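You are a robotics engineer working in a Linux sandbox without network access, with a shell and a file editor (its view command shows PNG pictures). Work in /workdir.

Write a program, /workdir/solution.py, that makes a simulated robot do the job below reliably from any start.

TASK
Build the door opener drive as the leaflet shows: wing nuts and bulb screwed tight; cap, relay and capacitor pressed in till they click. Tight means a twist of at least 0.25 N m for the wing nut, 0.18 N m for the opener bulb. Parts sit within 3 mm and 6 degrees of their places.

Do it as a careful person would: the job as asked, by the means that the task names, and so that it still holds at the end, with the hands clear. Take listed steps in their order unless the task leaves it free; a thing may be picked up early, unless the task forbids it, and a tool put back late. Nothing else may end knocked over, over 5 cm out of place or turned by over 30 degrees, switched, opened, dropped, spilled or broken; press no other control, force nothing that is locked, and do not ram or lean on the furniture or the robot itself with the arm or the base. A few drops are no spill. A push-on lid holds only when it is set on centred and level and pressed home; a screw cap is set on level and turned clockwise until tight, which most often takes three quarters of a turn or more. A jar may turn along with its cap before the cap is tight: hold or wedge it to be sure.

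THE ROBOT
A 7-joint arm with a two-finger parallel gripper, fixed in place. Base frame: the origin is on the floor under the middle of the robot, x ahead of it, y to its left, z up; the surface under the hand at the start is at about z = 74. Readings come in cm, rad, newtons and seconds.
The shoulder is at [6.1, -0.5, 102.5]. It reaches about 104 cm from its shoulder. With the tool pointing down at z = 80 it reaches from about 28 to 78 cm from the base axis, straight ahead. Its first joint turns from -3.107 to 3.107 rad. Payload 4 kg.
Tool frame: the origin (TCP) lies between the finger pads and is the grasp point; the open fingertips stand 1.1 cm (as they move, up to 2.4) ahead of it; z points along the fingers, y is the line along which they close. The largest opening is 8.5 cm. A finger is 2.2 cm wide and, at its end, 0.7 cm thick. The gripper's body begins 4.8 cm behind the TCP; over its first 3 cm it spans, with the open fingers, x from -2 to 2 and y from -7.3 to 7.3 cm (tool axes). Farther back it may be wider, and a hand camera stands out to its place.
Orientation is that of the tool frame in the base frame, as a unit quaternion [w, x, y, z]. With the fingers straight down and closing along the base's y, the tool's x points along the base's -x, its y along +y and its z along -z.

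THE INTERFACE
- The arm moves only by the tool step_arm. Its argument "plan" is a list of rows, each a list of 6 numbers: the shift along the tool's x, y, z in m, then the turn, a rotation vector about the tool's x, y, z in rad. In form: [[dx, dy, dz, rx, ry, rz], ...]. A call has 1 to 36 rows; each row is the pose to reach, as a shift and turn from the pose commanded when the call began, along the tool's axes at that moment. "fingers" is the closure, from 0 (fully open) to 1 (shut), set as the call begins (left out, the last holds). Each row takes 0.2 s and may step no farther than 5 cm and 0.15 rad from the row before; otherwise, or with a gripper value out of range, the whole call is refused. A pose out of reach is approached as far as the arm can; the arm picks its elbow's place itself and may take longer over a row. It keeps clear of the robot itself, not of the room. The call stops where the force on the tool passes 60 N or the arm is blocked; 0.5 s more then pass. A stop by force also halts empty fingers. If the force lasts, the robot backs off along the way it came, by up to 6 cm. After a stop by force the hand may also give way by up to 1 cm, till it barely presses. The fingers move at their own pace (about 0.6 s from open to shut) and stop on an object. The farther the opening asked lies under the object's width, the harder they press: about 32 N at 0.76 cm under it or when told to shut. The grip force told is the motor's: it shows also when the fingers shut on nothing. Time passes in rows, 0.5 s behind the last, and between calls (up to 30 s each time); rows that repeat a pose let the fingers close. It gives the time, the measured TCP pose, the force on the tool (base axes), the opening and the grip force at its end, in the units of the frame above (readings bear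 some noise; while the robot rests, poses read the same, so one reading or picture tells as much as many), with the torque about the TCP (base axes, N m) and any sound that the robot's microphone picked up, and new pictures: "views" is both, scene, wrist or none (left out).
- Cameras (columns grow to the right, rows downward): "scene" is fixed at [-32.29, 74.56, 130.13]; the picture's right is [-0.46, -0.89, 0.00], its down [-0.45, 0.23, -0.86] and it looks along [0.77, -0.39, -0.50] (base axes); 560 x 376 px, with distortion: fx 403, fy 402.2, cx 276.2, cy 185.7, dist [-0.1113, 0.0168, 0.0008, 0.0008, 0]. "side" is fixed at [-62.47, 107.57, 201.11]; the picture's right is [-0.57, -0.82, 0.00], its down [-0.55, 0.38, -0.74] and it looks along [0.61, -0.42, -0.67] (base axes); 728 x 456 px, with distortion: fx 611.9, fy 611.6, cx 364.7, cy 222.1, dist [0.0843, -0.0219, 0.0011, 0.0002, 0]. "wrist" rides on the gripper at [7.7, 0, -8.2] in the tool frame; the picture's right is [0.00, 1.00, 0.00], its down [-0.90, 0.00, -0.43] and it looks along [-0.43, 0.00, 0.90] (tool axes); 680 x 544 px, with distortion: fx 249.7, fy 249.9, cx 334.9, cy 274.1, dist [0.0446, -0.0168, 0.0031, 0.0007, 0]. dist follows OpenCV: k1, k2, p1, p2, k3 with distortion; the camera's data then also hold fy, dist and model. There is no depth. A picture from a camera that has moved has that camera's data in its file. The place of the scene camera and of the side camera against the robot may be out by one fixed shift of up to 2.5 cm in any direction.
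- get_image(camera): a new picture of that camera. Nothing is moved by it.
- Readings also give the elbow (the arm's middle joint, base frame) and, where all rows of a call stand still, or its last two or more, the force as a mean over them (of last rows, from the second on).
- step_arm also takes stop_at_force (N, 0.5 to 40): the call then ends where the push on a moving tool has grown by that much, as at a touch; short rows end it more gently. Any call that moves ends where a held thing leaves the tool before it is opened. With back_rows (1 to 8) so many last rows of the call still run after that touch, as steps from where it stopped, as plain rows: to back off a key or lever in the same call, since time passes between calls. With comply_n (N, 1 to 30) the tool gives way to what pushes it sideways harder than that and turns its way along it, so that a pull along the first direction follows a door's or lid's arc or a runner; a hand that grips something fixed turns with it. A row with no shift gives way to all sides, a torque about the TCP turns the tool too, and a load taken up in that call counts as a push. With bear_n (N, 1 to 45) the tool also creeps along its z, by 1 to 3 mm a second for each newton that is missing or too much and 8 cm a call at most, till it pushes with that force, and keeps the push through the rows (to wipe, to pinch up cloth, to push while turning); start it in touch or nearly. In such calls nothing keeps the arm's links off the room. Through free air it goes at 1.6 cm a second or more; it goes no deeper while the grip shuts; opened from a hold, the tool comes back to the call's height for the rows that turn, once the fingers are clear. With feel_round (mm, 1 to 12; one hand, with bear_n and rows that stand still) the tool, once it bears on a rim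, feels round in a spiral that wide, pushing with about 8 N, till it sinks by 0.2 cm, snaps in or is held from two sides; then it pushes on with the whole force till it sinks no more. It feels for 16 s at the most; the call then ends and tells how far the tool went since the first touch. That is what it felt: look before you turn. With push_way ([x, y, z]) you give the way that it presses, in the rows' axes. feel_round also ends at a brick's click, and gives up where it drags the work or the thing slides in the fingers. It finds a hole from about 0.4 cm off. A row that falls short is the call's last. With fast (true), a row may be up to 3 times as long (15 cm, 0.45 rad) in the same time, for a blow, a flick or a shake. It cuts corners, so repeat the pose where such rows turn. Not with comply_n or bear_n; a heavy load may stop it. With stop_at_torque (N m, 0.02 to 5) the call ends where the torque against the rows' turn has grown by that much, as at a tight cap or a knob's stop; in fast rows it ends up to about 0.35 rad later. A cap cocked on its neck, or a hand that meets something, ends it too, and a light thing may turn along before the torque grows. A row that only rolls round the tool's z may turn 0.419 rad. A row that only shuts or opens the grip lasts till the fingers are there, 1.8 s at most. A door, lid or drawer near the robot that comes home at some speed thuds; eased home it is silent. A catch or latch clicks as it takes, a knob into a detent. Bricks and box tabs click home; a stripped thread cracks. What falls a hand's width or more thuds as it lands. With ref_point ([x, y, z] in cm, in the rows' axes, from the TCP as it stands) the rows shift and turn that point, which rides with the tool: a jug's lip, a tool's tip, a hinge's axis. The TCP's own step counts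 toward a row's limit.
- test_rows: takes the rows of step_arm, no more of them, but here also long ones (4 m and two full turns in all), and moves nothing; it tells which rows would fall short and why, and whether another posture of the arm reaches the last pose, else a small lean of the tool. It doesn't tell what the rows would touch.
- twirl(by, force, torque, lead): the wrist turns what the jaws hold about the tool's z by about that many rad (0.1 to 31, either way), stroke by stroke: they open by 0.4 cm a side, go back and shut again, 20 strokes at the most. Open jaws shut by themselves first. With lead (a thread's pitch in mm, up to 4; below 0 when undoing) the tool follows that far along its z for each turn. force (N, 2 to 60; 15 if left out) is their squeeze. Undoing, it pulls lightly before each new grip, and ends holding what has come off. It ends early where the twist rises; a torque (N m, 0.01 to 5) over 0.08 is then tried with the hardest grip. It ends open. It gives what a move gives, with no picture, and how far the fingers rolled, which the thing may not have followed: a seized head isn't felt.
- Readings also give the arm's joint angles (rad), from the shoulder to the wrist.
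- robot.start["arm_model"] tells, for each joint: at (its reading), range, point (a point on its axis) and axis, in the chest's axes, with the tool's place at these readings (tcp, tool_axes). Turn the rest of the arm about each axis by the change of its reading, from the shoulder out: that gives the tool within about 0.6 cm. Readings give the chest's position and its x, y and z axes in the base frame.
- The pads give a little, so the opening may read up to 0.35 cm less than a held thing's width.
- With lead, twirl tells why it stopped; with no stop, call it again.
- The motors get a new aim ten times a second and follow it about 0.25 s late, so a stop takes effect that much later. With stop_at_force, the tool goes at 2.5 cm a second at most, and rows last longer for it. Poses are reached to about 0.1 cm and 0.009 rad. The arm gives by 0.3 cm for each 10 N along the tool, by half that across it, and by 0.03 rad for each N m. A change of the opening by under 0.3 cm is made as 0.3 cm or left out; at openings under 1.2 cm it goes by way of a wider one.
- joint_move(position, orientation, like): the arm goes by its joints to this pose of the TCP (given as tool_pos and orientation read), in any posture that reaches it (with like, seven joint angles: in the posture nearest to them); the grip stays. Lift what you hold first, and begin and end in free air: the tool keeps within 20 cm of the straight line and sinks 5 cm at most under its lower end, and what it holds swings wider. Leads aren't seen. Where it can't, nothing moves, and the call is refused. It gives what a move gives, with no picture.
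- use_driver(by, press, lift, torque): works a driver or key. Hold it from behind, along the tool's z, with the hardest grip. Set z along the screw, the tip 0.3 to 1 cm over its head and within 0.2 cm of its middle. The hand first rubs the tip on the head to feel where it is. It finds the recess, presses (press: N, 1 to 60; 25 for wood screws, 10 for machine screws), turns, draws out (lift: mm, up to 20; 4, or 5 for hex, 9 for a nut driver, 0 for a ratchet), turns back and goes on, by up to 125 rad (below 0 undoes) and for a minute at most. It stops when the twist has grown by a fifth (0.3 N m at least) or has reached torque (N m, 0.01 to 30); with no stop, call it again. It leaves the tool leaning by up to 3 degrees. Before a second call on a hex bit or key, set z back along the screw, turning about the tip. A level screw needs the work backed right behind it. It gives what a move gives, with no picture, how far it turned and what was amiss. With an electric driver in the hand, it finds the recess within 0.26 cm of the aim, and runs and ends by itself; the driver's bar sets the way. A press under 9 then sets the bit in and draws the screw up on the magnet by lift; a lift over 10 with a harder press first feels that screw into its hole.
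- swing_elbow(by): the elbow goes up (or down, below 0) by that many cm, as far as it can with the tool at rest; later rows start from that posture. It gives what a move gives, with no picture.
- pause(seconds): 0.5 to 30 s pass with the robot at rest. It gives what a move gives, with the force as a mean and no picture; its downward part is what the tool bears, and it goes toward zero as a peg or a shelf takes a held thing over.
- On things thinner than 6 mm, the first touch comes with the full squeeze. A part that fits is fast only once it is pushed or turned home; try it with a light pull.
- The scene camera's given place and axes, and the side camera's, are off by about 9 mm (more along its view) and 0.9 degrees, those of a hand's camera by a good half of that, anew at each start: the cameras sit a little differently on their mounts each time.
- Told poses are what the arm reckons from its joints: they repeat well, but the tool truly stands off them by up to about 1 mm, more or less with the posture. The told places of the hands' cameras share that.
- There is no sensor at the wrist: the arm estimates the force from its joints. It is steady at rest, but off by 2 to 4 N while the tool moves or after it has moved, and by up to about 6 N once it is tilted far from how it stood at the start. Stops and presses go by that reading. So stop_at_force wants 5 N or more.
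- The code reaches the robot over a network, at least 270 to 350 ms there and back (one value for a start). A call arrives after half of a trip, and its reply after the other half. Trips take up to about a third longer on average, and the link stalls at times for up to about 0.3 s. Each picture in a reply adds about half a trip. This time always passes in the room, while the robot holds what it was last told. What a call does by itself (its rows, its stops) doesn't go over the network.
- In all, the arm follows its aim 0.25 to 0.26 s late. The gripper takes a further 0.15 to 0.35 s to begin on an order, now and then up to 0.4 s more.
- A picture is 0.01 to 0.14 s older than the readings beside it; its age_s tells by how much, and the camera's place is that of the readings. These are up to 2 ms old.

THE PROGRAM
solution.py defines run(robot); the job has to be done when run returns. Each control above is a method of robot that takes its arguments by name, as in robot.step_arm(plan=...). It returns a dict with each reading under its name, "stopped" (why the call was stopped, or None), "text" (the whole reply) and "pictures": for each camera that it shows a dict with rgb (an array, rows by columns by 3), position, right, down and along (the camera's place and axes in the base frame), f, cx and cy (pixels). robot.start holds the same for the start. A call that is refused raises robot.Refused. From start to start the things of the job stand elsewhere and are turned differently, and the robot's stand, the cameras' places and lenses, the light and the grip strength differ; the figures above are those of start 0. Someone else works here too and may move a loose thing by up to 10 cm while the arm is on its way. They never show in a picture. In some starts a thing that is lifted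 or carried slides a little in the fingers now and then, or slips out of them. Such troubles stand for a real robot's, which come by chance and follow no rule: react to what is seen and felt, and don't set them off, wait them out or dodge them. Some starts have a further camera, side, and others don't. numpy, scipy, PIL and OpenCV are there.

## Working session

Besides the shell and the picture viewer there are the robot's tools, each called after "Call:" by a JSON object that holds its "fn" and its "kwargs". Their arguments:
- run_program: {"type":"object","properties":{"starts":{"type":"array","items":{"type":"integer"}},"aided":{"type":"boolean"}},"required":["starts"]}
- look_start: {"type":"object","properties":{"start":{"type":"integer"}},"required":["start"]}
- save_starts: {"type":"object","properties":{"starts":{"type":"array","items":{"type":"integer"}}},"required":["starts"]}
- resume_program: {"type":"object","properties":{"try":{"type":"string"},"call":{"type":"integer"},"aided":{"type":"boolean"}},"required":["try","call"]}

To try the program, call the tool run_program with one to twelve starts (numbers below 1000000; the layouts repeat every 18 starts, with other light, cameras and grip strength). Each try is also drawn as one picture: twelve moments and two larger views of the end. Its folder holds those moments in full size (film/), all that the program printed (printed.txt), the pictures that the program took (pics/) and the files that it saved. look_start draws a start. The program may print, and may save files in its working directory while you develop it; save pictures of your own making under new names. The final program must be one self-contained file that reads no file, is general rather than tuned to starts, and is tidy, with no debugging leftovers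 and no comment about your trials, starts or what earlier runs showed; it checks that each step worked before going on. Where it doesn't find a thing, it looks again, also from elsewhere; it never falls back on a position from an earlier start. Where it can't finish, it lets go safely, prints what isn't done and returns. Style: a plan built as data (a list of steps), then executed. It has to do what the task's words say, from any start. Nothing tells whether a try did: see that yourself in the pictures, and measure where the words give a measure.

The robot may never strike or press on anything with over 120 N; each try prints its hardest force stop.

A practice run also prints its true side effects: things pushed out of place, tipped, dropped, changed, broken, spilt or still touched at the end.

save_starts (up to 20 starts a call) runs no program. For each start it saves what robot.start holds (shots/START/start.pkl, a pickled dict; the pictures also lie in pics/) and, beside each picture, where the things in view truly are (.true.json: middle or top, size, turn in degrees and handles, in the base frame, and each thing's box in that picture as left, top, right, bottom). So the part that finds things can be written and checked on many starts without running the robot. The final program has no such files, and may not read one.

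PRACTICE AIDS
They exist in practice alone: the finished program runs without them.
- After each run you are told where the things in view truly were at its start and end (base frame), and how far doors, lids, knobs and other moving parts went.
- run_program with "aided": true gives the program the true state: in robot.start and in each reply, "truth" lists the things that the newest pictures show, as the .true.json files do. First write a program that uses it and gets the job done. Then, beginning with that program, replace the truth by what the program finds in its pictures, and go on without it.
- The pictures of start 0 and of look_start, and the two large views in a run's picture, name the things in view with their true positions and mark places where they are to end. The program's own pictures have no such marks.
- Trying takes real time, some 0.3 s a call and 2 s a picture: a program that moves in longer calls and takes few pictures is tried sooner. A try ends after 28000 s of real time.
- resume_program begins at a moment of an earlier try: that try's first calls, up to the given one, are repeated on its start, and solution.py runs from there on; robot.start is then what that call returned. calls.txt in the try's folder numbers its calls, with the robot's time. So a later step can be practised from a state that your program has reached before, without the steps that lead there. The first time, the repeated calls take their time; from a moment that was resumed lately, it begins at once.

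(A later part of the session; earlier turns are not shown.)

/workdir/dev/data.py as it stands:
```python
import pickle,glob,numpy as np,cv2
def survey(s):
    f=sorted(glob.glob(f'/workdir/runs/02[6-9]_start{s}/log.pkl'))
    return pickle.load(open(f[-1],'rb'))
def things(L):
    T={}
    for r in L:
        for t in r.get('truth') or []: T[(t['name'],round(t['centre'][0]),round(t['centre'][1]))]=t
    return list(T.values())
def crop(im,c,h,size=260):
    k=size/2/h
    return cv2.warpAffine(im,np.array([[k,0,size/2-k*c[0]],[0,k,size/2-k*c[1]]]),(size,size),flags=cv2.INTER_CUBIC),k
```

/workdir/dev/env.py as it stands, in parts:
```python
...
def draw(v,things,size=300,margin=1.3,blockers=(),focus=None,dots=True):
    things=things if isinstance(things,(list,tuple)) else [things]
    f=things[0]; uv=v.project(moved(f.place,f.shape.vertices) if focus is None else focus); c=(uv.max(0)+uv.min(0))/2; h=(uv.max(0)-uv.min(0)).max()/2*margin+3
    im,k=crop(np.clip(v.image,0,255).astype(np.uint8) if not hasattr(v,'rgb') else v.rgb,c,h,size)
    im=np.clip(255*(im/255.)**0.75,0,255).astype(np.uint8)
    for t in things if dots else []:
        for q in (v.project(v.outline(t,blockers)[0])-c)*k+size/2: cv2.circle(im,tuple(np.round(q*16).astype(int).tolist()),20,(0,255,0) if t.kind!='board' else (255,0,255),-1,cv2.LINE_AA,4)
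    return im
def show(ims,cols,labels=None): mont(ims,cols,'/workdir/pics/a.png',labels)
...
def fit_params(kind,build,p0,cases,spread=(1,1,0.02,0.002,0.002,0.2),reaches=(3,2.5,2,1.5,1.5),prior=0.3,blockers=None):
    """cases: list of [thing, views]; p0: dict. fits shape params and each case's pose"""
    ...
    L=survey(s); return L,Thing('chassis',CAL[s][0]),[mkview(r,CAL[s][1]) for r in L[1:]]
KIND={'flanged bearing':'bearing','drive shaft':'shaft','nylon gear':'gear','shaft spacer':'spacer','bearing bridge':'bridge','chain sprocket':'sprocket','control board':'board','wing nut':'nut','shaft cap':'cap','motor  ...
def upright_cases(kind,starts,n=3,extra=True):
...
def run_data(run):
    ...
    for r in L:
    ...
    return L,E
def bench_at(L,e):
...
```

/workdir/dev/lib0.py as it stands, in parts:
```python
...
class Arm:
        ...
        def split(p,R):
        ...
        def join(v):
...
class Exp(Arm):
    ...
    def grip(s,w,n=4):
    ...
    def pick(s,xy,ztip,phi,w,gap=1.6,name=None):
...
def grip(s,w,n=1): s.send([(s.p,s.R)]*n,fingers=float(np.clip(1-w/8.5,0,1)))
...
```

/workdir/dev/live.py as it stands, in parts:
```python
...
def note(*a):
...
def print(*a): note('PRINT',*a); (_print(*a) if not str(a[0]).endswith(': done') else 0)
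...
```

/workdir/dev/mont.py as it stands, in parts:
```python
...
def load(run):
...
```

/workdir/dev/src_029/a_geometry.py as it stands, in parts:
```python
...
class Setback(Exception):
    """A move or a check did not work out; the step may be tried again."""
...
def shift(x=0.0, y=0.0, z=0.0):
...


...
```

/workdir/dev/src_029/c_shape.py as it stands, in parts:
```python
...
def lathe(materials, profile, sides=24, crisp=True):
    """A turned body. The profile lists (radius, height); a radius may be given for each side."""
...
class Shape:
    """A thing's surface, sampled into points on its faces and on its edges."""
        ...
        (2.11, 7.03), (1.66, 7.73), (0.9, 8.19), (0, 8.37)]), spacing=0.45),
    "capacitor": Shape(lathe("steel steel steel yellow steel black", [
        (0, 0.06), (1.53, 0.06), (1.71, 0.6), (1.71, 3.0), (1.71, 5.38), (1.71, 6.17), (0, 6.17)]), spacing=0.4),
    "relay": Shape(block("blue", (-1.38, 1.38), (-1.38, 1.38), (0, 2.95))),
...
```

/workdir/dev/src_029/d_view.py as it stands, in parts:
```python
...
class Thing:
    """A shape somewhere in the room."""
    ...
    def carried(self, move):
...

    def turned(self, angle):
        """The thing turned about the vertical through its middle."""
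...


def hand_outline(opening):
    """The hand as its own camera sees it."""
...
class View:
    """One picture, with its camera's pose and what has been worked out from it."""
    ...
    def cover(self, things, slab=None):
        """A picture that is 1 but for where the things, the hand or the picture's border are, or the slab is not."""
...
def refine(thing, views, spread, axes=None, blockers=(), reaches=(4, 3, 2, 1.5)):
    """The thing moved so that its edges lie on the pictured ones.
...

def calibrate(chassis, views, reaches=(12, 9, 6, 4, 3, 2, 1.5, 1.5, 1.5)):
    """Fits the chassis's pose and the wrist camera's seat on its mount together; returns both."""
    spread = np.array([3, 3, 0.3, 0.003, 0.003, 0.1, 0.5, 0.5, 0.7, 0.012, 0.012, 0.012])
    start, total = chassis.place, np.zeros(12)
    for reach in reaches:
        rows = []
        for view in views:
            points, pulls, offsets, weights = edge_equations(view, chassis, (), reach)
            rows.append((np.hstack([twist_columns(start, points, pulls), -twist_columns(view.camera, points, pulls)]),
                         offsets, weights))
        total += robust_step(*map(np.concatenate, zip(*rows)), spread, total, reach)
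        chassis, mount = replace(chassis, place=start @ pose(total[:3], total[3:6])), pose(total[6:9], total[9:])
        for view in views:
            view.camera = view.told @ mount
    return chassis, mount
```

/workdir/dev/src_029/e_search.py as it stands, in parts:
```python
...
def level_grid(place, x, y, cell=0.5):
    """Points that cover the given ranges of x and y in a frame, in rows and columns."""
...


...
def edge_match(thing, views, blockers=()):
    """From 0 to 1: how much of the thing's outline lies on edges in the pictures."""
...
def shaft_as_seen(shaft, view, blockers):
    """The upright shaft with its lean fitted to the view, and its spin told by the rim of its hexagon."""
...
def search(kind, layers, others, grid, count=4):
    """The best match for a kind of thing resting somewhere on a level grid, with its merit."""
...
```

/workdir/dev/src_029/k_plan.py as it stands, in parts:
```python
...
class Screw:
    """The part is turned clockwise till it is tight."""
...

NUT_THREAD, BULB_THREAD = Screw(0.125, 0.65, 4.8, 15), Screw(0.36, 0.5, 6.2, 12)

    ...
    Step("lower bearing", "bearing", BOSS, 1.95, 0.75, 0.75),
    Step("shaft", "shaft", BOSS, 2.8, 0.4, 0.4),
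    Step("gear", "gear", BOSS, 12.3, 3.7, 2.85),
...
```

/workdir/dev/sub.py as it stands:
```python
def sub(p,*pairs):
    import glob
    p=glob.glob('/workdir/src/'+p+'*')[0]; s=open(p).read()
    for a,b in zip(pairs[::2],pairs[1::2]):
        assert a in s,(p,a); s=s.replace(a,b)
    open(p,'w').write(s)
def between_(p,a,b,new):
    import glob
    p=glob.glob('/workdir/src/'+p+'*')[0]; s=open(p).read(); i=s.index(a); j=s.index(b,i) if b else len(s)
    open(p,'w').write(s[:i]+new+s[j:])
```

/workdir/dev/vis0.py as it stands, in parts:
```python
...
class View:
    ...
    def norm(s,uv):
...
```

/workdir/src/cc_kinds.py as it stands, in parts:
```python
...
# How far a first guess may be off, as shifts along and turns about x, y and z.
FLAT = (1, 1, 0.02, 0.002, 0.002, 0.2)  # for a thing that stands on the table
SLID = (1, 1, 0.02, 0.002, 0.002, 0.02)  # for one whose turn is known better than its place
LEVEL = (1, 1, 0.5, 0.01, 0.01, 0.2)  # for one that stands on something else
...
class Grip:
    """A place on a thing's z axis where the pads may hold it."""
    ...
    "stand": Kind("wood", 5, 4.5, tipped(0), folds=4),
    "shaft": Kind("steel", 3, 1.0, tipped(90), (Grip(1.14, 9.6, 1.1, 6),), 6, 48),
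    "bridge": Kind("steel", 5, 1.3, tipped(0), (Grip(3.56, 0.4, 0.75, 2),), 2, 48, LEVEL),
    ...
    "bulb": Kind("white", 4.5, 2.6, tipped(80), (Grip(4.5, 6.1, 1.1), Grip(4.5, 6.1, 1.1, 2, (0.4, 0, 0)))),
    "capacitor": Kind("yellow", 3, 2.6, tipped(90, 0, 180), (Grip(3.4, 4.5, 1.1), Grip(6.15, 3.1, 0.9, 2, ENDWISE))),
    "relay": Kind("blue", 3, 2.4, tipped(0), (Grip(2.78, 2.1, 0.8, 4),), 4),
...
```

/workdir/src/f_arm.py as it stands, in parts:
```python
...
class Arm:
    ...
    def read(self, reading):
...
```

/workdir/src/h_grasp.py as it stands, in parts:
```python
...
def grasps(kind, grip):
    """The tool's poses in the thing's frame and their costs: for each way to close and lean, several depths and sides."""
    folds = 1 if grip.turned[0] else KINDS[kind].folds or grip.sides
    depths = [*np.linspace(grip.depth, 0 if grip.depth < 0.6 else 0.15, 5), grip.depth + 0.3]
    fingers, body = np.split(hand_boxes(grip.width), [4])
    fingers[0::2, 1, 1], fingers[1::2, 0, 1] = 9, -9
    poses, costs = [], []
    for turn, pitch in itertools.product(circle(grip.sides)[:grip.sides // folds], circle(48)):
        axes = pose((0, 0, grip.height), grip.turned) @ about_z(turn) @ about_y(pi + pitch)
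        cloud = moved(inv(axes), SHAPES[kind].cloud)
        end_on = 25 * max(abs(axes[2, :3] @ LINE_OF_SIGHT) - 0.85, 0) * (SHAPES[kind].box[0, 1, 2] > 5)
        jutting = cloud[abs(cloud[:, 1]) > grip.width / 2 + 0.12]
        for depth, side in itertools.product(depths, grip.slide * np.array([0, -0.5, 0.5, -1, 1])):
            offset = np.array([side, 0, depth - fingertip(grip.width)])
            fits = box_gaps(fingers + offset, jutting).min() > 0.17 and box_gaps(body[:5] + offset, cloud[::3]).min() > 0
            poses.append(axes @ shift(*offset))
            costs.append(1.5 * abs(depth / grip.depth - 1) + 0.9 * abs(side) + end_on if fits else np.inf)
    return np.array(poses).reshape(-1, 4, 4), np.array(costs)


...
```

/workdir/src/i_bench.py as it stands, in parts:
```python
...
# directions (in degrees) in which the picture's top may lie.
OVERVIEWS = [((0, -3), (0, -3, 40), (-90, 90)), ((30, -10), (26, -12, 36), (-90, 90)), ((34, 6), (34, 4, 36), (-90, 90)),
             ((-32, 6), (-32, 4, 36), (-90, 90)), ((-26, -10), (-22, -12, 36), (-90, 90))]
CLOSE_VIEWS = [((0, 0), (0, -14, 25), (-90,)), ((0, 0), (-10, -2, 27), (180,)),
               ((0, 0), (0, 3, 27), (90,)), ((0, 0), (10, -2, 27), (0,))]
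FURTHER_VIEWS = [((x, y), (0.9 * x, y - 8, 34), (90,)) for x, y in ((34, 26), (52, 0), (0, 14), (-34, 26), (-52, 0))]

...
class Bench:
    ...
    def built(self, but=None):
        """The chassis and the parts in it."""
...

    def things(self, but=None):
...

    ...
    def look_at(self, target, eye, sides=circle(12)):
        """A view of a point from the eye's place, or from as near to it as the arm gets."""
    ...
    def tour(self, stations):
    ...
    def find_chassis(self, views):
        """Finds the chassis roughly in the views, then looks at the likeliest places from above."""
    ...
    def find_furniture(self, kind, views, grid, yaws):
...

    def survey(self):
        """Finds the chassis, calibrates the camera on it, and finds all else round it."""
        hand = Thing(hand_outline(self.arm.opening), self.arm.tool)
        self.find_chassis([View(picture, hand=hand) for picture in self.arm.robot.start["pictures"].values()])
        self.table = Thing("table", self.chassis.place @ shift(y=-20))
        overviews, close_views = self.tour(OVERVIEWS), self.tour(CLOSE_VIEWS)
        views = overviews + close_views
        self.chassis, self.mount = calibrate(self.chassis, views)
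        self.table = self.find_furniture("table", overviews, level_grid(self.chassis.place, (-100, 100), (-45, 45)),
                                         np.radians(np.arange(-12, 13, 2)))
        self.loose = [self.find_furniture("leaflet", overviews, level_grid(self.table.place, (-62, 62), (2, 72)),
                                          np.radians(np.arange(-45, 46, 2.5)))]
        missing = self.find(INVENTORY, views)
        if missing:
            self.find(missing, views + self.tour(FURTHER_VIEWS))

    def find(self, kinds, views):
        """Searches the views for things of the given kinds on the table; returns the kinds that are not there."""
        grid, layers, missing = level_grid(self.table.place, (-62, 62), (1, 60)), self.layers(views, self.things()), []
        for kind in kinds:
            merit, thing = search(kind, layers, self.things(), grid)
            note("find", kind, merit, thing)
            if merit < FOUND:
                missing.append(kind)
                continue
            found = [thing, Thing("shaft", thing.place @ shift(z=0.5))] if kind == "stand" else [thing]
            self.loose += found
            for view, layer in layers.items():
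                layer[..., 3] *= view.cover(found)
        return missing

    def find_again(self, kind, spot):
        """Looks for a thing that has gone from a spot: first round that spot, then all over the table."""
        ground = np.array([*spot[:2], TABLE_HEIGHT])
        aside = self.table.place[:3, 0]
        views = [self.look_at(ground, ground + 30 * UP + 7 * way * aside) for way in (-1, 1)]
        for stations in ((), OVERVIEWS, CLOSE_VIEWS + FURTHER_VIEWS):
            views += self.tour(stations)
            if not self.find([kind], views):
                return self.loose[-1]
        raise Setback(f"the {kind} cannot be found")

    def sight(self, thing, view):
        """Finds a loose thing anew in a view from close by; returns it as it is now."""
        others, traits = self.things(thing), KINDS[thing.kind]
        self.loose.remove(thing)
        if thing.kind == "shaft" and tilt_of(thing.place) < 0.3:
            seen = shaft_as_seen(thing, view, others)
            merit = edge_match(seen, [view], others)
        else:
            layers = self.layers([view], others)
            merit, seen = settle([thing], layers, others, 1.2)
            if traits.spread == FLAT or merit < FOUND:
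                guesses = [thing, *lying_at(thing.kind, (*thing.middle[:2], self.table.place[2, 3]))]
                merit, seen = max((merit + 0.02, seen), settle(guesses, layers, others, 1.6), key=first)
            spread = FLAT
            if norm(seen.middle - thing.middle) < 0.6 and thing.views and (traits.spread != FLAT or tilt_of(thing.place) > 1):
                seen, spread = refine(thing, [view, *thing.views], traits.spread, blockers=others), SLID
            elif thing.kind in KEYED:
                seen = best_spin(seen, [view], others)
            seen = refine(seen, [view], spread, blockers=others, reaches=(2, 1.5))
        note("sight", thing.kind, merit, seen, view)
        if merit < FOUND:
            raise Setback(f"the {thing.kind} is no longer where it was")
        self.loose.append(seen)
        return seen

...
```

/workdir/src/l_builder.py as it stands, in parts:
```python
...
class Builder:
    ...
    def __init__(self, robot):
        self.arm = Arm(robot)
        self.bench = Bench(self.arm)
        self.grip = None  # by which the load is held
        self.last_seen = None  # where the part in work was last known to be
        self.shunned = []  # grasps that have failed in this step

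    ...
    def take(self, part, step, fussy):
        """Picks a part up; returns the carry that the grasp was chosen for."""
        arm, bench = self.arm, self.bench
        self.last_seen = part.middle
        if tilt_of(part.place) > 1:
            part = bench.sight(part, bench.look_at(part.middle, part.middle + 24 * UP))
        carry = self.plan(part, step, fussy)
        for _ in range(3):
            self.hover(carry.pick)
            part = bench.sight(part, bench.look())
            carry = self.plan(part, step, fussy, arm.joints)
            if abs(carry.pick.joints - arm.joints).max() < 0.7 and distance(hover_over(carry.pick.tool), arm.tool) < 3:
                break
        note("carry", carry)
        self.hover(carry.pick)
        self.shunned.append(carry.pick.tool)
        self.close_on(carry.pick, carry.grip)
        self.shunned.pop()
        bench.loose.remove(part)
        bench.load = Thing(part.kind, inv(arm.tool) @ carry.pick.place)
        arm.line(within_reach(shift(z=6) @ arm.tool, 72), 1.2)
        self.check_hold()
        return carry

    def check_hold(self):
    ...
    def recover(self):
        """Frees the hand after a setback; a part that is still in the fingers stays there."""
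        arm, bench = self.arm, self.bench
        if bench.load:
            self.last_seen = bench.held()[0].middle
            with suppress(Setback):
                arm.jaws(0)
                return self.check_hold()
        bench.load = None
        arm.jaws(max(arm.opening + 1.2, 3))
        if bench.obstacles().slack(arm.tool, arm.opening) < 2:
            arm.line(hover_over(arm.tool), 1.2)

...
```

View /workdir/pics/a.png

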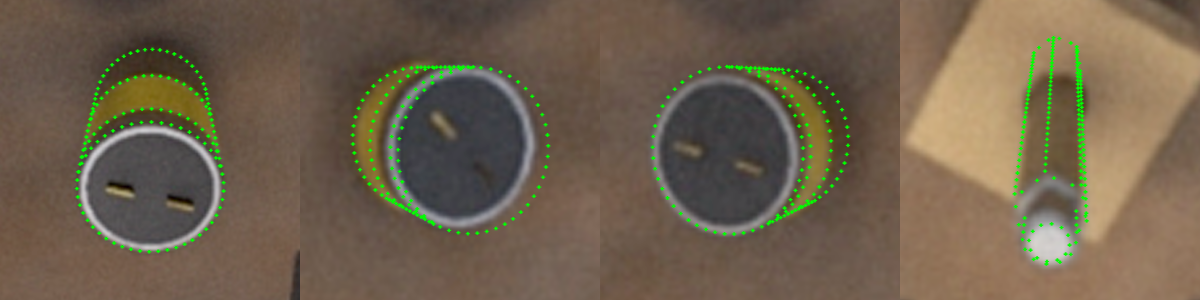

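```bash
cd /workdir; cat > /tmp/q.py <<'E'
exec(open('/workdir/dev/env.py').read())
L,E=run_data('030_start8'); print([t for t in L[55]['truth'] if 'capac' in t['name'] or 'relay' in t['name']])
cases=[]; e0=[e for e in E if e['pic']==55][0]
V=[bench_at(L,dict(e0,pic=p))[1] for p in (55,56,57)]
cases.append([Thing('capacitor',shift(56.4,10.6,74)),V])
for run in ('028_start5','029_start1','030_start7'):
    L,E=run_data(run)
    for e in E:
        if e['things'] and e['things'][0][0]=='capacitor' and e['tag'] in('fitted','sight'):
            B,v,T=bench_at(L,e); cases.append([T[0],[v],B.built(PLAN[12]) if e['tag']=='fitted' else ()])
def build(p): return Shape(lathe("steel steel steel yellow steel white black",[(0,0.06),(p.r0,0.06),(p.r,0.6),(p.r,p.a),(p.r,p.b),(p.r,p.h),(p.ri,p.h),(0,p.h)]),spacing=0.4)
fit_params('capacitor',build,dict(r0=1.53,r=1.66,a=3.0,b=5.38,h=6.1,ri=1.5),cases)
print([round(edge_match(c[0],c[1],c[2] if len(c)>2 else ()),2) for c in cases])
show([draw(c[1][0],c[0],240,1.4) for c in cases[:5]],5)
E
python3 /tmp/q.py
```

```text
[{'name': 'motor capacitor', 'centre': [56.4, 10.6, 77.1], 'size': [3.4, 3.4, 6.2], 'yaw': -75.0, 'tilt': 0, 'foot_top_z': [74.0, 80.2]}, {'name': 'motor relay', 'centre': [64.9, 29.6, 75.5], 'size': [2.8, 2.8, 3.0], 'yaw': -143.0, 'tilt': 0, 'foot_top_z': [74.0, 77.0]}]
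capacitor res 0.307 r0=1.64, r=1.69, a=2.99, b=5.37, h=6.22, ri=1.48
[np.float64(0.71), np.float64(0.61), np.float64(0.78), np.float64(0.52), np.float64(0.53), np.float64(0.72), np.float64(0.64), np.float64(0.56), np.float64(0.77)]
```

View /workdir/pics/a.png

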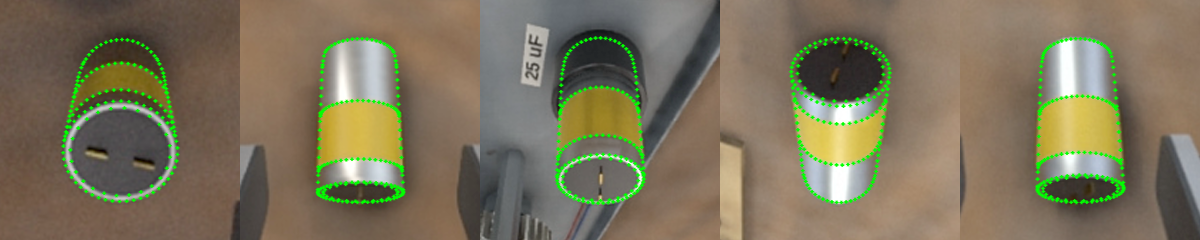

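```bash
cd /workdir; cat > /tmp/e.py <<'E'
exec(open('/workdir/dev/sub.py').read())
sub('c_shape','''lathe("steel steel steel yellow steel black", [
        (0, 0.06), (1.53, 0.06), (1.71, 0.6), (1.71, 3.0), (1.71, 5.38), (1.71, 6.17), (0, 6.17)])''','''lathe("steel steel yellow steel white black", [
        (0, 0), (1.69, 0), (1.69, 3.0), (1.69, 5.37), (1.69, 6.2), (1.48, 6.2), (0, 6.2)])''')
sub('cc_kinds','FLAT = (1, 1, 0.02, 0.002, 0.002, 0.2)','FLAT = (1, 1, 0, 0, 0, 0.2)','SLID = (1, 1, 0.02, 0.002, 0.002, 0.02)','SLID = (1, 1, 0, 0, 0, 0.02)','Grip(6.15, 3.1','Grip(6.2, 3.1',
 '(Grip(1.14, 9.6, 1.1, 6),)','(Grip(1.14, 9.6, 1.1, 12),)')
sub('d_view','reaches=(12, 9, 6, 4, 3, 2, 1.5, 1.5, 1.5)):','reaches=(16, 12, 9, 6, 16, 12, 9, 6, 9, 6, 4, 3, 2, 1.5, 1.5, 1.5)):','[3, 3, 0.3, 0.003, 0.003, 0.1,','[3, 3, 0, 0, 0, 0.1,')
between_('i_bench','OVERVIEWS =','CLOSE_VIEWS','''OVERVIEWS = [((x, y), (0.9 * x, y - 2, 36), (-90, 90)) for x, y in ((0, -5), (30, -10), (42, 2), (28, 18), (-28, 16), (-32, -6))]
LEAFLET_VIEWS = [((x, 24), (x, 6, 38), (90,)) for x in (-12, 12)]
''')
sub('i_bench','''FURTHER_VIEWS = [((x, y), (0.9 * x, y - 8, 34), (90,)) for x, y in ((34, 26), (52, 0), (0, 14), (-34, 26), (-52, 0))]''',
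'''FURTHER_VIEWS = [((x, y), (0.9 * x, y - 8, 32), (90,)) for x, y in ((36, 30), (54, -4), (0, 14), (-36, 30), (-52, -4))]''')
between_('i_bench','    def survey(self):','    def sight(self','''    def survey(self):
        """Finds the chassis, calibrates the camera on it, and finds all else round it."""
        hand = Thing(hand_outline(self.arm.opening), self.arm.tool)
        self.find_chassis([View(picture, hand=hand) for picture in self.arm.robot.start["pictures"].values()])
        self.table = Thing("table", self.chassis.place @ shift(y=-20))
        wide_views, close_views = self.tour(OVERVIEWS + LEAFLET_VIEWS), self.tour(CLOSE_VIEWS)
        views = wide_views + close_views
        self.chassis, self.mount = calibrate(self.chassis, views)
        note("calibrated", [edge_match(self.chassis, [view]) for view in views])
        if min(edge_match(self.chassis, [view]) for view in close_views) < FOUND:
            raise Setback("the camera cannot be calibrated")
        self.table = self.find_furniture("table", wide_views, level_grid(self.chassis.place, (-100, 100), (-45, 45)),
                                         np.radians(np.arange(-12, 13, 2)))
        self.loose = [self.find_furniture("leaflet", wide_views, level_grid(self.chassis.place, (-45, 45), (10, 50)),
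                                          np.radians(np.arange(-45, 46, 2.5)))]
        missing = self.find(INVENTORY, views)
        if missing:
            self.find(missing, views + self.tour(FURTHER_VIEWS))

    def find(self, kinds, views, grid=None, least=FOUND):
        """Searches the views for things of the given kinds on the table; returns the kinds that are not there."""
        grid = level_grid(self.table.place, (-66, 66), (1, 60)) if grid is None else grid
        layers, missing = self.layers(views, self.things()), []
        for kind in kinds:
            merit, thing = search(kind, layers, self.things(), grid)
            note("find", kind, merit, thing)
            if merit < least:
                missing.append(kind)
                continue
            found = [thing, Thing("shaft", thing.place @ shift(z=0.5))] if kind == "stand" else [thing]
            self.loose += found
            for view, layer in layers.items():
                layer[..., 3] *= view.cover(found)
        return missing

    def find_again(self, kind, spot):
        """Looks for a thing that has gone from a spot: first round that spot, then all over the table."""
        ground = np.array([*spot[:2], TABLE_HEIGHT])
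        aside = self.table.place[:3, 0]
        views = [self.look_at(ground, ground + 30 * UP + 7 * way * aside) for way in (-1, 1)]
        if not self.find([kind], views, level_grid(shift(*ground), (-18, 18), (-18, 18))):
            return self.loose[-1]
        for stations, least in ((OVERVIEWS, FOUND + 0.1), (CLOSE_VIEWS + FURTHER_VIEWS, FOUND)):
            views += self.tour(stations)
            if not self.find([kind], views, least=least):
                return self.loose[-1]
        raise Setback(f"the {kind} cannot be found")

''')
sub('i_bench','''            seen = shaft_as_seen(thing, view, others)
            merit = edge_match(seen, [view], others)
''','''            stand = next(other for other in others if other.kind == "stand")
            slide = refine(stand, [view], FLAT, blockers=[thing], reaches=(9, 6, 4, 2)).place @ inv(stand.place)
            seen = shaft_as_seen(thing.carried(slide), view, others)
            merit = edge_match(seen, [view], others) + 0.15  # its sides mirror what is round it
''')
sub('k_plan','BOSS, 2.8, 0.4, 0.4),','BOSS, 2.8, 0.4, 0.4, 50),','Screw(0.36, 0.5, 6.2, 12)','Screw(0.36, 0.6, 6.2, 12)')
sub('l_builder','''        self.shunned = []''','''        self.taken = None  # that part as it lay before it was last picked up
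        self.shunned = []''',
'''        bench.load = Thing(part.kind, inv(arm.tool) @ carry.pick.place)
''','''        bench.load, self.taken = Thing(part.kind, inv(arm.tool) @ carry.pick.place), part
''',
'''                return self.check_hold()
        bench.load = None
''','''                return self.check_hold()
            if bench.load.kind == "shaft" and norm((self.last_seen - self.taken.middle)[:2]) < 2:
                bench.loose.append(self.taken)
        bench.load = None
''')
sub('h_grasp','''    folds = 1 if grip.turned[0] else KINDS[kind].folds or grip.sides
''','''    folds = 1 if grip.turned[0] else KINDS[kind].folds or grip.sides
''')
sub('cc_kinds','(Grip(1.14, 9.6, 1.1, 12),)','(Grip(1.14, 9.6, 1.1, 6),)')
E
python3 /tmp/e.py; grep -n "sides" src/*.py | head -20
```

```text
src/c_shape.py:39:def lathe(materials, profile, sides=24, crisp=True):
src/c_shape.py:41:    angles = circle(sides)
src/c_shape.py:42:    rings = [np.column_stack([radius * np.cos(angles), radius * np.sin(angles), np.full(sides, z)])
src/c_shape.py:48:def hexagon(across, sides=24):
src/c_shape.py:50:    return across / 2 / np.cos(wrap(circle(sides) - pi / 2, pi / 3))
src/c_shape.py:152:            sides = np.stack([np.cross(b, c), np.cross(c, a), np.cross(a, b)])
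src/c_shape.py:153:            volume = (sides[0] * a).sum(axis=1)
src/c_shape.py:156:            u, v, w = (sides[:, facing] / volume[facing, None]).astype(np.float32) @ near.T
src/cc_kinds.py:28:    sides: int = 24  # the number of directions in which the jaws may close there
src/h_grasp.py:33:    """The tool's poses in the thing's frame and their costs: for each way to close and lean, several depths and sides."""
src/h_grasp.py:34:    folds = 1 if grip.turned[0] else KINDS[kind].folds or grip.sides
src/h_grasp.py:39:    for turn, pitch in itertools.product(circle(grip.sides)[:grip.sides // folds], circle(48)):
src/i_bench.py:78:    def look_at(self, target, eye, sides=circle(12)):
src/i_bench.py:83:            for side in sides:
src/i_bench.py:95:        return [self.look_at(moved(place, (*target, 0)), moved(place, eye), yaw_of(place) + np.radians(sides))
src/i_bench.py:96:                for target, eye, sides in stations]
src/i_bench.py:182:            merit = edge_match(seen, [view], others) + 0.15  # its sides mirror what is round it
src/l_builder.py:190:        site = Site(step.kind, place, bench.obstacles(step, 0.1), 3, HOVER, grip.sides == 24, self.arm.joints)
```

Call:
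{"fn": "run_program", "kwargs": {"starts": [9,10,11,12,13,14], "aided": true}}

```text
start 9: the program ran to its end; ended at 1113 s after 454 calls; force stops 0; side effects: none; picture: runs/031_start9/film.png
truly, at the start (base frame, cm): flanged bearing middle [17.3, 81.8, 75.0], turned 160.0 degrees; flanged bearing middle [2.8, 54.3, 75.0], turned 108.0 degrees; drive shaft middle [23.7, 66.1, 80.4], turned -45.0 degrees; nylon gear middle [10.9, 50.1, 75.6], turned -64.0 degrees; shaft spacer middle [18.8, 36.5, 74.6], turned 137.0 degrees; bearing bridge middle [10.3, 70.2, 75.3], turned 52.0 degrees; chain sprocket middle [51.6, 22.6, 74.8], turned -141.0 degrees; control board middle [81.4, 36.2, 74.8], turned 79.0 degrees; wing nut middle [59.2, -2.1, 75.0], turned 9.0 degrees; wing nut middle [44.0, 15.3, 75.0], turned 135.0 degrees; shaft cap middle [71.1, 9.1, 74.8], turned 132.0 degrees; motor capacitor middle [43.9, 6.4, 75.7], turned -44.0 degrees; motor relay middle [28.1, 25.8, 75.5], turned 86.0 degrees; opener bulb middle [45.7, 50.2, 75.9], turned -177.0 degrees
truly, at the end (base frame, cm): flanged bearing middle [31.6, 40.8, 82.4], turned 68.0 degrees; flanged bearing middle [31.6, 40.8, 75.8], turned -35.0 degrees; drive shaft middle [31.6, 40.9, 80.4], turned -52.0 degrees; nylon gear middle [31.6, 40.9, 78.5], turned -173.0 degrees; shaft spacer middle [31.6, 40.9, 80.7], turned 55.0 degrees; bearing bridge middle [31.7, 40.8, 82.2], turned -45.0 degrees; chain sprocket middle [31.6, 40.8, 84.3], turned -111.0 degrees; control board middle [38.6, 45.7, 77.9], turned -45.0 degrees; wing nut middle [35.7, 36.7, 83.6], turned 113.0 degrees; wing nut middle [27.5, 44.9, 83.6], turned -110.0 degrees; shaft cap middle [31.6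, 40.9, 86.0], turned -100.0 degrees; motor capacitor middle [38.3, 29.3, 77.5], turned 1.0 degrees; motor relay middle [21.2, 45.6, 76.5], turned -135.0 degrees; opener bulb middle [45.5, 35.9, 79.4], turned 94.0 degrees; opener chassis middle [33.9, 41.0, 78.6], turned -45.0 degrees; leaflet middle [51.8, 70.6, 87.3], turned -46.0 degrees
calls 453 pics 65 clock 1112.9 real 628

start 10: the program ran to its end; ended at 1069 s after 435 calls; force stops 0; side effects: none; picture: runs/031_start10/film.png
truly, at the start (base frame, cm): flanged bearing middle [16.9, 61.0, 75.0], turned 29.0 degrees; flanged bearing middle [7.5, 62.8, 75.0], turned 162.0 degrees; drive shaft middle [30.7, 66.1, 80.4], turned -45.0 degrees; nylon gear middle [34.1, 77.5, 75.6], turned -94.0 degrees; shaft spacer middle [14.0, 55.9, 74.6], turned 121.0 degrees; bearing bridge middle [17.3, 70.4, 75.3], turned 45.0 degrees; chain sprocket middle [54.8, 48.3, 74.8], turned -162.0 degrees; control board middle [74.6, 17.2, 78.1], turned 114.0 degrees; wing nut middle [63.4, 36.9, 75.0], turned -51.0 degrees; wing nut middle [59.2, 5.3, 75.0], turned -161.0 degrees; shaft cap middle [56.2, 28.0, 74.8], turned 142.0 degrees; motor capacitor middle [39.3, 19.4, 75.7], turned 45.0 degrees; motor relay middle [69.3, 9.5, 75.5], turned -67.0 degrees; opener bulb middle [72.2, 33.8, 75.9], turned 86.0 degrees; opener chassis middle [41.0, 41.0, 78.6], turned -45.0 degrees
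truly, at the end (base frame, cm): flanged bearing middle [38.7, 40.9, 75.8], turned -82.0 degrees; flanged bearing middle [38.8, 40.9, 82.4], turned -124.0 degrees; drive shaft middle [38.8, 40.9, 80.4], turned 79.0 degrees; nylon gear middle [38.7, 40.9, 78.5], turned 19.0 degrees; shaft spacer middle [38.7, 40.9, 80.7], turned -149.0 degrees; bearing bridge middle [38.7, 40.9, 82.2], turned -45.0 degrees; chain sprocket middle [38.8, 40.9, 84.3], turned -103.0 degrees; control board middle [45.7, 45.7, 77.9], turned -45.0 degrees; wing nut middle [42.8, 36.7, 83.6], turned 113.0 degrees; wing nut middle [34.6, 44.9, 83.6], turned -1.0 degrees; shaft cap middle [38.8, 41.0, 86.0], turned -127.0 degrees; motor capacitor middle [45.4, 29.3, 77.5], turned -32.0 degrees; motor relay middle [28.3, 45.6, 76.5], turned 45.0 degrees; opener bulb middle [52.6, 35.9, 79.4], turned 91.0 degrees; opener chassis middle [41.0, 41.0, 78.6], turned -45.0 degrees
calls 435 pics 63 clock 1068.6 real 598

start 11: the program ran to its end; ended at 1315 s after 523 calls; force stops 0; side effects: none; picture: runs/031_start11/film.png
truly, at the start (base frame, cm): flanged bearing middle [10.2, 41.9, 75.0], turned 28.0 degrees; flanged bearing middle [18.4, 72.4, 75.0], turned -76.0 degrees; drive shaft middle [34.3, 62.6, 80.4], turned -45.0 degrees; nylon gear middle [18.4, 51.8, 75.6], turned -8.0 degrees; shaft spacer middle [26.5, 32.3, 74.6], turned 143.0 degrees; bearing bridge middle [20.9, 66.8, 75.3], turned 45.0 degrees; chain sprocket middle [59.3, 5.9, 74.8], turned 66.0 degrees; control board middle [68.4, 15.0, 74.8], turned -60.0 degrees; wing nut middle [61.4, 21.2, 75.0], turned -124.0 degrees; wing nut middle [45.5, 12.5, 75.0], turned 122.0 degrees; shaft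 cap middle [68.1, -0.6, 74.8], turned -9.0 degrees; motor capacitor middle [55.3, 13.1, 75.7], turned 39.0 degrees; motor relay middle [87.2, 26.3, 75.5], turned -127.0 degrees; opener bulb middle [73.8, 27.2, 75.9], turned 108.0 degrees; opener chassis middle [44.5, 37.5, 78.6], turned -45.0 degrees
truly, at the end (base frame, cm): flanged bearing middle [42.2, 37.3, 75.8], turned 82.0 degrees; flanged bearing middle [42.3, 37.3, 82.4], turned -112.0 degrees; drive shaft middle [42.3, 37.3, 80.4], turned -165.0 degrees; nylon gear middle [42.2, 37.3, 78.5], turned -105.0 degrees; shaft spacer middle [42.2, 37.3, 80.7], turned 0.0 degrees; bearing bridge middle [42.3, 37.2, 82.2], turned 135.0 degrees; chain sprocket middle [42.4, 37.3, 84.3], turned -40.0 degrees; control board middle [49.2, 42.2, 77.9], turned -45.0 degrees; wing nut middle [38.1, 41.4, 83.6], turned 124.0 degrees; wing nut middle [46.3, 33.2, 83.6], turned -128.0 degrees; shaft cap middle [42.3, 37.3, 86.0], turned 156.0 degrees; motor capacitor middle [48.9, 25.8, 77.5], turned -115.0 degrees; motor relay middle [31.8, 42.0, 76.5], turned -135.0 degrees; opener bulb middle [56.1, 32.4, 79.4], turned 98.0 degrees; opener chassis middle [44.5, 37.5, 78.6], turned -45.0 degrees; leaflet middle [66.5, 57.6, 87.3], turned -44.0 degrees
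left wing nut: the fingers closed to 0.00 cm instead of 0.39 cm
left wing nut: the nut is no longer where it was
calls 522 pics 76 clock 1314.7 real 692

start 12: the program ran to its end; ended at 1558 s after 631 calls; force stops 0; side effects: none; picture: runs/031_start12/film.png
truly, at the start (base frame, cm): flanged bearing middle [39.4, 60.8, 75.0], turned -174.0 degrees; flanged bearing middle [24.0, 57.3, 75.0], turned -178.0 degrees; drive shaft middle [30.7, 59.1, 80.4], turned -45.0 degrees; nylon gear middle [28.4, 23.3, 75.6], turned -85.0 degrees; shaft spacer middle [5.2, 47.9, 74.6], turned -64.0 degrees; bearing bridge middle [17.3, 63.3, 75.3], turned 45.0 degrees; chain sprocket middle [53.4, 46.3, 74.8], turned -171.0 degrees; control board middle [61.8, 28.2, 74.9], turned 46.0 degrees; wing nut middle [58.1, 12.0, 75.0], turned 135.0 degrees; wing nut middle [68.4, 6.5, 75.0], turned -48.0 degrees; shaft cap middle [81.9, 1.1, 74.8], turned -69.0 degrees; motor capacitor middle [79.4, 15.0, 75.7], turned -6.0 degrees; motor relay middle [43.4, 7.9, 75.5], turned -10.0 degrees; opener bulb middle [53.8, 2.7, 75.9], turned 48.0 degrees; opener chassis middle [41.0, 34.0, 78.6], turned -45.0 degrees
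truly, at the end (base frame, cm): flanged bearing middle [38.7, 33.8, 75.8], turned 125.0 degrees; flanged bearing middle [38.8, 33.8, 82.4], turned 103.0 degrees; drive shaft middle [38.8, 33.8, 80.4], turned -169.0 degrees; nylon gear middle [38.7, 33.8, 78.5], turned -108.0 degrees; shaft spacer middle [38.7, 33.8, 80.7], turned -39.0 degrees; bearing bridge middle [38.8, 33.8, 82.2], turned 135.0 degrees; chain sprocket middle [38.8, 33.9, 84.3], turned 11.0 degrees; control board middle [45.7, 38.6, 77.9], turned -45.0 degrees; wing nut middle [42.8, 29.7, 83.6], turned -138.0 degrees; wing nut middle [34.6, 37.8, 83.6], turned 65.0 degrees; shaft cap middle [38.8, 33.8, 86.0], turned 165.0 degrees; motor capacitor middle [45.5, 22.2, 77.5], turned 8.0 degrees; motor relay middle [28.3, 38.5, 76.5], turned 46.0 degrees; opener bulb middle [52.6, 28.8, 79.4], turned 81.0 degrees; opener chassis middle [41.1, 34.0, 78.6], turned -45.0 degrees
lower bearing: the part has slipped out of the fingers
left wing nut: the part has slipped out of the fingers
cap: the part has slipped out of the fingers
calls 631 pics 98 clock 1557.5 real 808

start 13: the program ran to its end; ended at 1095 s after 444 calls; force stops 0; side effects: none; picture: runs/031_start13/film.png
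truly, at the start (base frame, cm): flanged bearing middle [27.0, 78.1, 75.0], turned 62.0 degrees; flanged bearing middle [17.5, 34.2, 75.0], turned -172.0 degrees; drive shaft middle [23.7, 66.1, 80.4], turned -45.0 degrees; nylon gear middle [-0.3, 46.0, 75.6], turned 111.0 degrees; shaft spacer middle [11.4, 42.1, 74.6], turned -90.0 degrees; bearing bridge middle [10.2, 70.4, 75.3], turned 45.0 degrees; chain sprocket middle [54.3, 15.7, 74.8], turned -53.0 degrees; control board middle [70.6, 7.1, 74.8], turned -32.0 degrees; wing nut middle [63.3, 18.6, 75.0], turned -54.0 degrees; wing nut middle [48.3, 12.1, 75.0], turned 164.0 degrees; shaft cap middle [22.0, 30.0, 74.8], turned -105.0 degrees; motor capacitor middle [53.2, 6.3, 75.7], turned -138.0 degrees; motor relay middle [48.7, 1.3, 75.5], turned -52.0 degrees; opener bulb middle [67.7, 29.9, 75.9], turned 8.0 degrees
truly, at the end (base frame, cm): flanged bearing middle [31.6, 40.9, 82.4], turned 59.0 degrees; flanged bearing middle [31.6, 40.8, 75.8], turned 46.0 degrees; drive shaft middle [31.6, 40.8, 80.4], turned -42.0 degrees; nylon gear middle [31.6, 40.8, 78.5], turned 77.0 degrees; shaft spacer middle [31.6, 40.8, 80.7], turned 137.0 degrees; bearing bridge middle [31.7, 40.8, 82.2], turned -45.0 degrees; chain sprocket middle [31.6, 40.9, 84.3], turned 143.0 degrees; control board middle [38.6, 45.7, 77.9], turned -45.0 degrees; wing nut middle [35.7, 36.7, 83.6], turned 111.0 degrees; wing nut middle [27.5, 44.9, 83.6], turned -66.0 degrees; shaft cap middle [31.7, 40.9, 86.0], turned 73.0 degrees; motor capacitor middle [38.3, 29.3, 77.5], turned -32.0 degrees; motor relay middle [21.2, 45.5, 76.5], turned -45.0 degrees; opener bulb middle [45.5, 35.9, 79.4], turned 92.0 degrees; opener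 chassis middle [33.9, 41.0, 78.6], turned -45.0 degrees; leaflet middle [58.2, 62.6, 87.3], turned -54.0 degrees
calls 439 pics 63 clock 1094.5 real 611

start 14: the program ran to its end; ended at 1525 s after 651 calls; force stops 0; side effects: none; picture: runs/031_start14/film.png
truly, at the start (base frame, cm): flanged bearing middle [35.4, 20.4, 75.0], turned -66.0 degrees; flanged bearing middle [24.8, 44.3, 75.0], turned -108.0 degrees; drive shaft middle [37.8, 59.0, 80.4], turned -45.0 degrees; nylon gear middle [33.2, 51.5, 75.6], turned 125.0 degrees; shaft spacer middle [37.9, 66.5, 74.6], turned 121.0 degrees; bearing bridge middle [24.4, 63.3, 75.3], turned 45.0 degrees; chain sprocket middle [38.3, 14.5, 74.8], turned 159.0 degrees; control board middle [80.9, 19.0, 74.9], turned -62.0 degrees; wing nut middle [72.0, -5.4, 75.0], turned 31.0 degrees; wing nut middle [64.1, 16.0, 75.0], turned -46.0 degrees; shaft cap middle [47.5, 13.3, 74.8], turned 149.0 degrees; motor capacitor middle [65.2, 9.0, 75.7], turned -124.0 degrees; motor relay middle [73.3, 11.1, 75.5], turned 170.0 degrees; opener bulb middle [87.2, 0.9, 75.9], turned 104.0 degrees; opener chassis middle [48.1, 33.9, 78.6], turned -45.0 degrees
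truly, at the end (base frame, cm): flanged bearing middle [45.8, 33.7, 75.8], turned 131.0 degrees; flanged bearing middle [24.8, 44.3, 75.0], turned -108.0 degrees; drive shaft middle [45.7, 33.7, 80.3], turned -50.0 degrees; nylon gear middle [45.8, 33.8, 78.5], turned -50.0 degrees; bearing bridge middle [45.8, 33.8, 82.2], turned -45.0 degrees; chain sprocket middle [38.3, 14.5, 74.8], turned 159.0 degrees; control board middle [80.9, 19.0, 74.9], turned -62.0 degrees; wing nut middle [49.9, 29.6, 83.6], turned -135.0 degrees; wing nut middle [41.7, 37.8, 83.6], turned 156.0 degrees; shaft cap middle [47.5, 13.3, 74.8], turned 149.0 degrees; motor capacitor middle [65.2, 9.0, 75.7], turned -124.0 degrees; motor relay middle [73.3, 11.1, 75.5], turned 170.0 degrees; opener bulb middle [87.2, 0.9, 75.9], turned 104.0 degrees
right wing nut: the part has slipped out of the fingers
right wing nut: the nut cannot be found
right wing nut: the nut cannot be found
right wing nut: the nut cannot be found
right wing nut: the nut cannot be found
right wing nut: the nut cannot be found
right wing nut: the nut cannot be found
right wing nut: the nut cannot be found
right wing nut: the nut cannot be found
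Stopped, since the right wing nut could not be fitted. Not done: right wing nut, upper bearing, sprocket, cap, board, bulb, capacitor, relay.
calls 651 pics 170 clock 1524.8 real 717
```

```bash
cd /workdir; sed -n '/step right/,/setback 0/p' runs/031_start14/log.txt | sed 's/\[ */[/g; s/  */ /g' | cut -c1-130 | tail -9; echo; grep -B3 -A3 "left the tool" runs/031_start12/log.txt | grep -v -e PRINT -e setback| sed 's/\[ */[/g; s/  */ /g' | cut -c1-130; cat > dev/stat.py <<'E'
import sys,glob,re,numpy as np,collections
D=collections.defaultdict(list)
for f in [g for a in sys.argv[1:] for g in glob.glob(f'/workdir/runs/{a}*/log.txt')]:
    step=None
    for l in open(f):
        w=l.split()
        if len(w)<4: continue
        if w[2]=='step': step=' '.join(w[3:]); first=True
        m=re.search(r'(-?\d\.\d+) <.*tilt([\d.]+).*err\[([^\]]*)\] t(\d+)',l)
        if m and w[2] in('sight','load','fitted') and step:
            e=np.array(m[3].split(),float); D[step.replace('left ','').replace('right ',''),w[2]].append((float(m[1]),np.hypot(*e[:2]),abs(e[2]),abs(float(m[2])-float(m[4]))))
        if w[2]=='lowered' and first: D[step.replace('left ','').replace('right ',''),'low'].append((float(w[3]),)); first=False
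for s in dict.fromkeys(k[0] for k in D):
    t=f'{s:14s}'
    for k in('sight','load','fitted'):
        a=np.array(D.get((s,k),[[np.nan]*4])); t+=f' {k[0]} {a[:,0].min():.2f}/{np.median(a[:,0]):.2f} e{a[:,1].max():.2f} {a[:,2].max():.2f} t{a[:,3].max():.0f} |'
    a=np.array(D.get((s,'low'),[[np.nan]]))[:,0]; print(t,f'low {np.median(a):.2f} stuck',a[a>0.4])
E
python3 dev/stat.py 031; grep -h -e calibrated -e " leaflet" runs/031*/log.txt | cut -c12-100
```

```text
 236 584 snug 0.24 0.44
 237 585 snug 0.40 0.48
 238 586 snug 0.49 0.44
 239 587 snug 0.50 0.48
 240 588 snug 0.35 0.53
 241 589 snug 0.36 0.53
 242 590 >> stopped in row 4: the held thing left the tool; the commanded pose is now the measured one
 242 590 PRINT right wing nut: the part has slipped out of the fingers
 242 590 setback 0

 42 136 carry w2.72 0>0 c0.1 open4.7/4.7 seat=True
 46 144 width 2.79 2.72 0.08
 49 151 >> heard: thud
 49 151 >> the held thing left the tool; the commanded pose is now the measured one
 56 165 sight bearing 0.86 <[39.6 60.72 75.03] tilt0.0 yaw5 err[0.2 -0.08 0.03] t0 y-174.0> pic15
--
 148 400 sight nut 0.78 <[58.22 11.92 74.97] tilt0.0 yaw135 err[0.12 -0.08 -0.03] t0 y135.0> pic30
 148 400 carry w0.39 0>0 c0.1 open3.2/3.2 seat=True
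 152 408 width 0.41 0.39 0.06
 153 410 >> stopped in row 5: the held thing left the tool; the commanded pose is now the measured one
 158 417 sight nut 0.81 <[68.5 6.36 74.97] tilt0.0 yaw131 err[0.1 -0.14 -0.03] t0 y-48.0> pic31
--
 363 901 carry w1.76 7>7 c2.5 open3.8/3.8 seat=True
 367 909 width 1.77 1.76 0.07
 369 914 >> heard: thud
 369 914 >> the held thing left the tool; the commanded pose is now the measured one
 375 924 find cap 0 None
lower bearing  s 0.83/0.85 e0.22 0.03 t0 | l 0.58/0.64 e0.17 0.08 t2 | f 0.65/0.70 e0.13 0.05 t0 | low 0.13 stuck []
shaft          s 0.62/0.67 e0.22 0.06 t0 | l 0.45/0.50 e0.13 0.05 t0 | f 0.44/0.47 e0.14 0.06 t0 | low 0.03 stuck []
gear           s 0.83/0.85 e0.18 0.03 t0 | l 0.39/0.45 e0.14 0.07 t2 | f 0.50/0.56 e0.14 0.17 t1 | low -0.29 stuck []
spacer         s 0.73/0.80 e0.13 0.03 t0 | l 0.48/0.53 e0.22 0.18 t1 | f 0.39/0.44 e0.15 0.18 t0 | low -0.04 stuck []
bridge         s 0.86/0.88 e0.13 0.06 t2 | l 0.59/0.62 e0.14 0.11 t1 | f 0.72/0.76 e0.14 0.18 t1 | low -0.04 stuck []
wing nut       s 0.10/0.81 e7.96 0.03 t0 | l 0.39/0.51 e0.13 0.11 t2 | f 0.28/0.50 e0.14 0.11 t1 | low 0.04 stuck []
upper bearing  s 0.82/0.87 e0.18 0.03 t0 | l 0.56/0.65 e0.13 0.06 t2 | f 0.64/0.68 e0.11 0.04 t1 | low 0.12 stuck []
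sprocket       s 0.65/0.70 e0.22 0.02 t0 | l 0.39/0.42 e0.16 0.35 t2 | f 0.37/0.44 e0.22 0.10 t1 | low 0.15 stuck [0.42]
cap            s 0.62/0.78 e0.33 0.03 t180 | l 0.38/0.60 e0.11 0.07 t1 | f 0.57/0.62 e0.17 0.14 t1 | low 0.07 stuck []
board          s 0.77/0.89 e0.19 0.16 t1 | l 0.75/0.79 e0.22 0.06 t1 | f 0.66/0.68 e0.19 0.02 t1 | low -0.02 stuck []
bulb           s 0.82/0.87 e0.26 0.08 t0 | l 0.45/0.51 e0.20 0.11 t7 | f 0.68/0.72 e0.12 0.09 t1 | low 0.44 stuck [0.66 1.01 0.44]
capacitor      s 0.62/0.74 e0.26 0.01 t0 | l 0.55/0.57 e0.13 0.13 t2 | f 0.68/0.74 e0.16 0.06 t2 | low 0.03 stuck []
relay          s 0.87/0.89 e0.17 0.03 t0 | l 0.56/0.57 e0.13 0.12 t2 | f 0.74/0.75 e0.16 0.09 t1 | low 0.12 stuck []
 calibrated [0.75 0.67 0.73 0.64 0.66 0.66 0.71 0.72 0.68 0.69 0.76 0.68]
 leaflet 0.57
 calibrated [0.79 0.74 0.79 0.73 0.76 0.73 0.81 0.79 0.67 0.7  0.8  0.73]
 leaflet 0.61
 calibrated [0.72 0.62 0.66 0.63 0.65 0.66 0.72 0.71 0.68 0.71 0.75 0.65]
 leaflet 0.55
 calibrated [0.77 0.72 0.8  0.74 0.74 0.74 0.78 0.77 0.71 0.75 0.79 0.73]
 leaflet 0.56
 calibrated [0.73 0.71 0.73 0.66 0.68 0.74 0.75 0.72 0.71 0.7  0.78 0.71]
 leaflet 0.43
 calibrated [0.75 0.71 0.74 0.64 0.68 0.67 0.7  0.74 0.69 0.69 0.77 0.69]
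 leaflet 0.59
```

```bash
cd /workdir; cat > dev/snug.py <<'E'
import sys,glob,re
for f in [g for a in sys.argv[2:] for g in sorted(glob.glob(f'/workdir/runs/{a}*/log.txt'))]:
    out=''
    for l in open(f):
        w=l.split()
        if len(w)<4: continue
        if w[2]=='step':
            if out and sys.argv[1] in step: print(f.split('/')[3][9:],out)
            out=''; step=l
        if w[2]=='stroke': out+=f' [{w[4]}>{w[5]}{"!" if w[6]=="STOP" else ""}]' if w[6]=='STOP' else f' {float(w[5])-float(w[4]):.2f}'[0:].replace('0.','.')
        if w[2]=='snug': out+=f' {w[3]}/{w[4]}'.replace('0.','.')
E
python3 dev/snug.py right 031; python3 dev/snug.py left 031_start1[34];  python3 dev/snug.py bulb 031; grep -l -i "nut" runs/031_start14/*; ls runs/031_start14; tail -5 runs/031_start9/printed.txt | cut -c1-600
```

```text
10  -.01 .00 .10 -.15 .15 -.02 .01 -.14 [0.03>-0.46!] -.09/.38 .21/.45 .39/.45 .51/.49 .49/.53 .62/.56 .62/.56 .71/.59
11  -.01 -.03 .29 .09 -.01 -.05 .10 .19 [-0.02>-0.67!] -.37/.44 -.09/.40 .38/.44 .53/.48 .50/.52 .58/.60 .62/.64 .64/.68 .65/.72 .66/.76
12  -.09 .03 .02 -.02 -.10 -.06 .08 -.01 [0.05>-0.42!] .01/.41 .37/.44 .60/.48 .62/.51 .62/.54 .68/.61
13  .08 -.08 .02 -.01 -.03 -.12 -.12 -.02 [-0.02>-0.02!] .35/.38 .44/.45 .53/.45 .56/.45 .68/.45
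9  .00 -.09 -.05 .06 .02 .12 .12 -.12 [0.09>-0.44!] -.03/.40 .28/.43 .45/.43 .59/.43 .68/.43
13  .02 .15 .09 -.12 .00 -.08 .07 .01 [0.12>-0.26!] .20/.38 .53/.45 .60/.45 .46/.45 .66/.49
14  .06 .02 .19 .02 .02 .25 -.05 -.07 [0.09>0.51!] .60/.67 .64/.71 .55/.80 .61/.84 .60/.88 .67/.97
10  -.05 -.19 -.04 .16 .14 .14 [-0.13>-0.06!] .56/4.51 .54/4.51 .51/4.51 .39/4.51 .46/4.51 .70/4.51
11  .01 -.04 .05 -.04 .03 .23 [-0.10>-0.33!] .31/4.48 .30/4.48 .30/4.48 .28/4.48 .42/4.48 .50/4.48 .48/4.48 .58/4.48 .80/4.44
12  .00 .08 .05 .12 .09 .30 [-0.05>-0.03!] .46/4.49 .47/4.49 .44/4.49 .46/4.49 .42/4.49 .47/4.49 .99/4.49
13  -.08 -.12 -.12 .04 .08 .44 [0.07>-0.06!] .39/4.55 .35/4.55 .38/4.55 1.07/4.55
9  .05 .06 .20 .01 .02 [0.01>0.17!] .79/4.57
runs/031_start14/events.pkl
runs/031_start14/film.png
runs/031_start14/log.pkl
runs/031_start14/log.txt
runs/031_start14/printed.txt
calls.txt
events.pkl
film
film.png
log.pkl
log.txt
pics
printed.txt
solution.py
calls 453 pics 65 clock 1112.9 real 628grep: runs/031_start14/film: Is a directory
grep: runs/031_start14/pics: Is a directory
```

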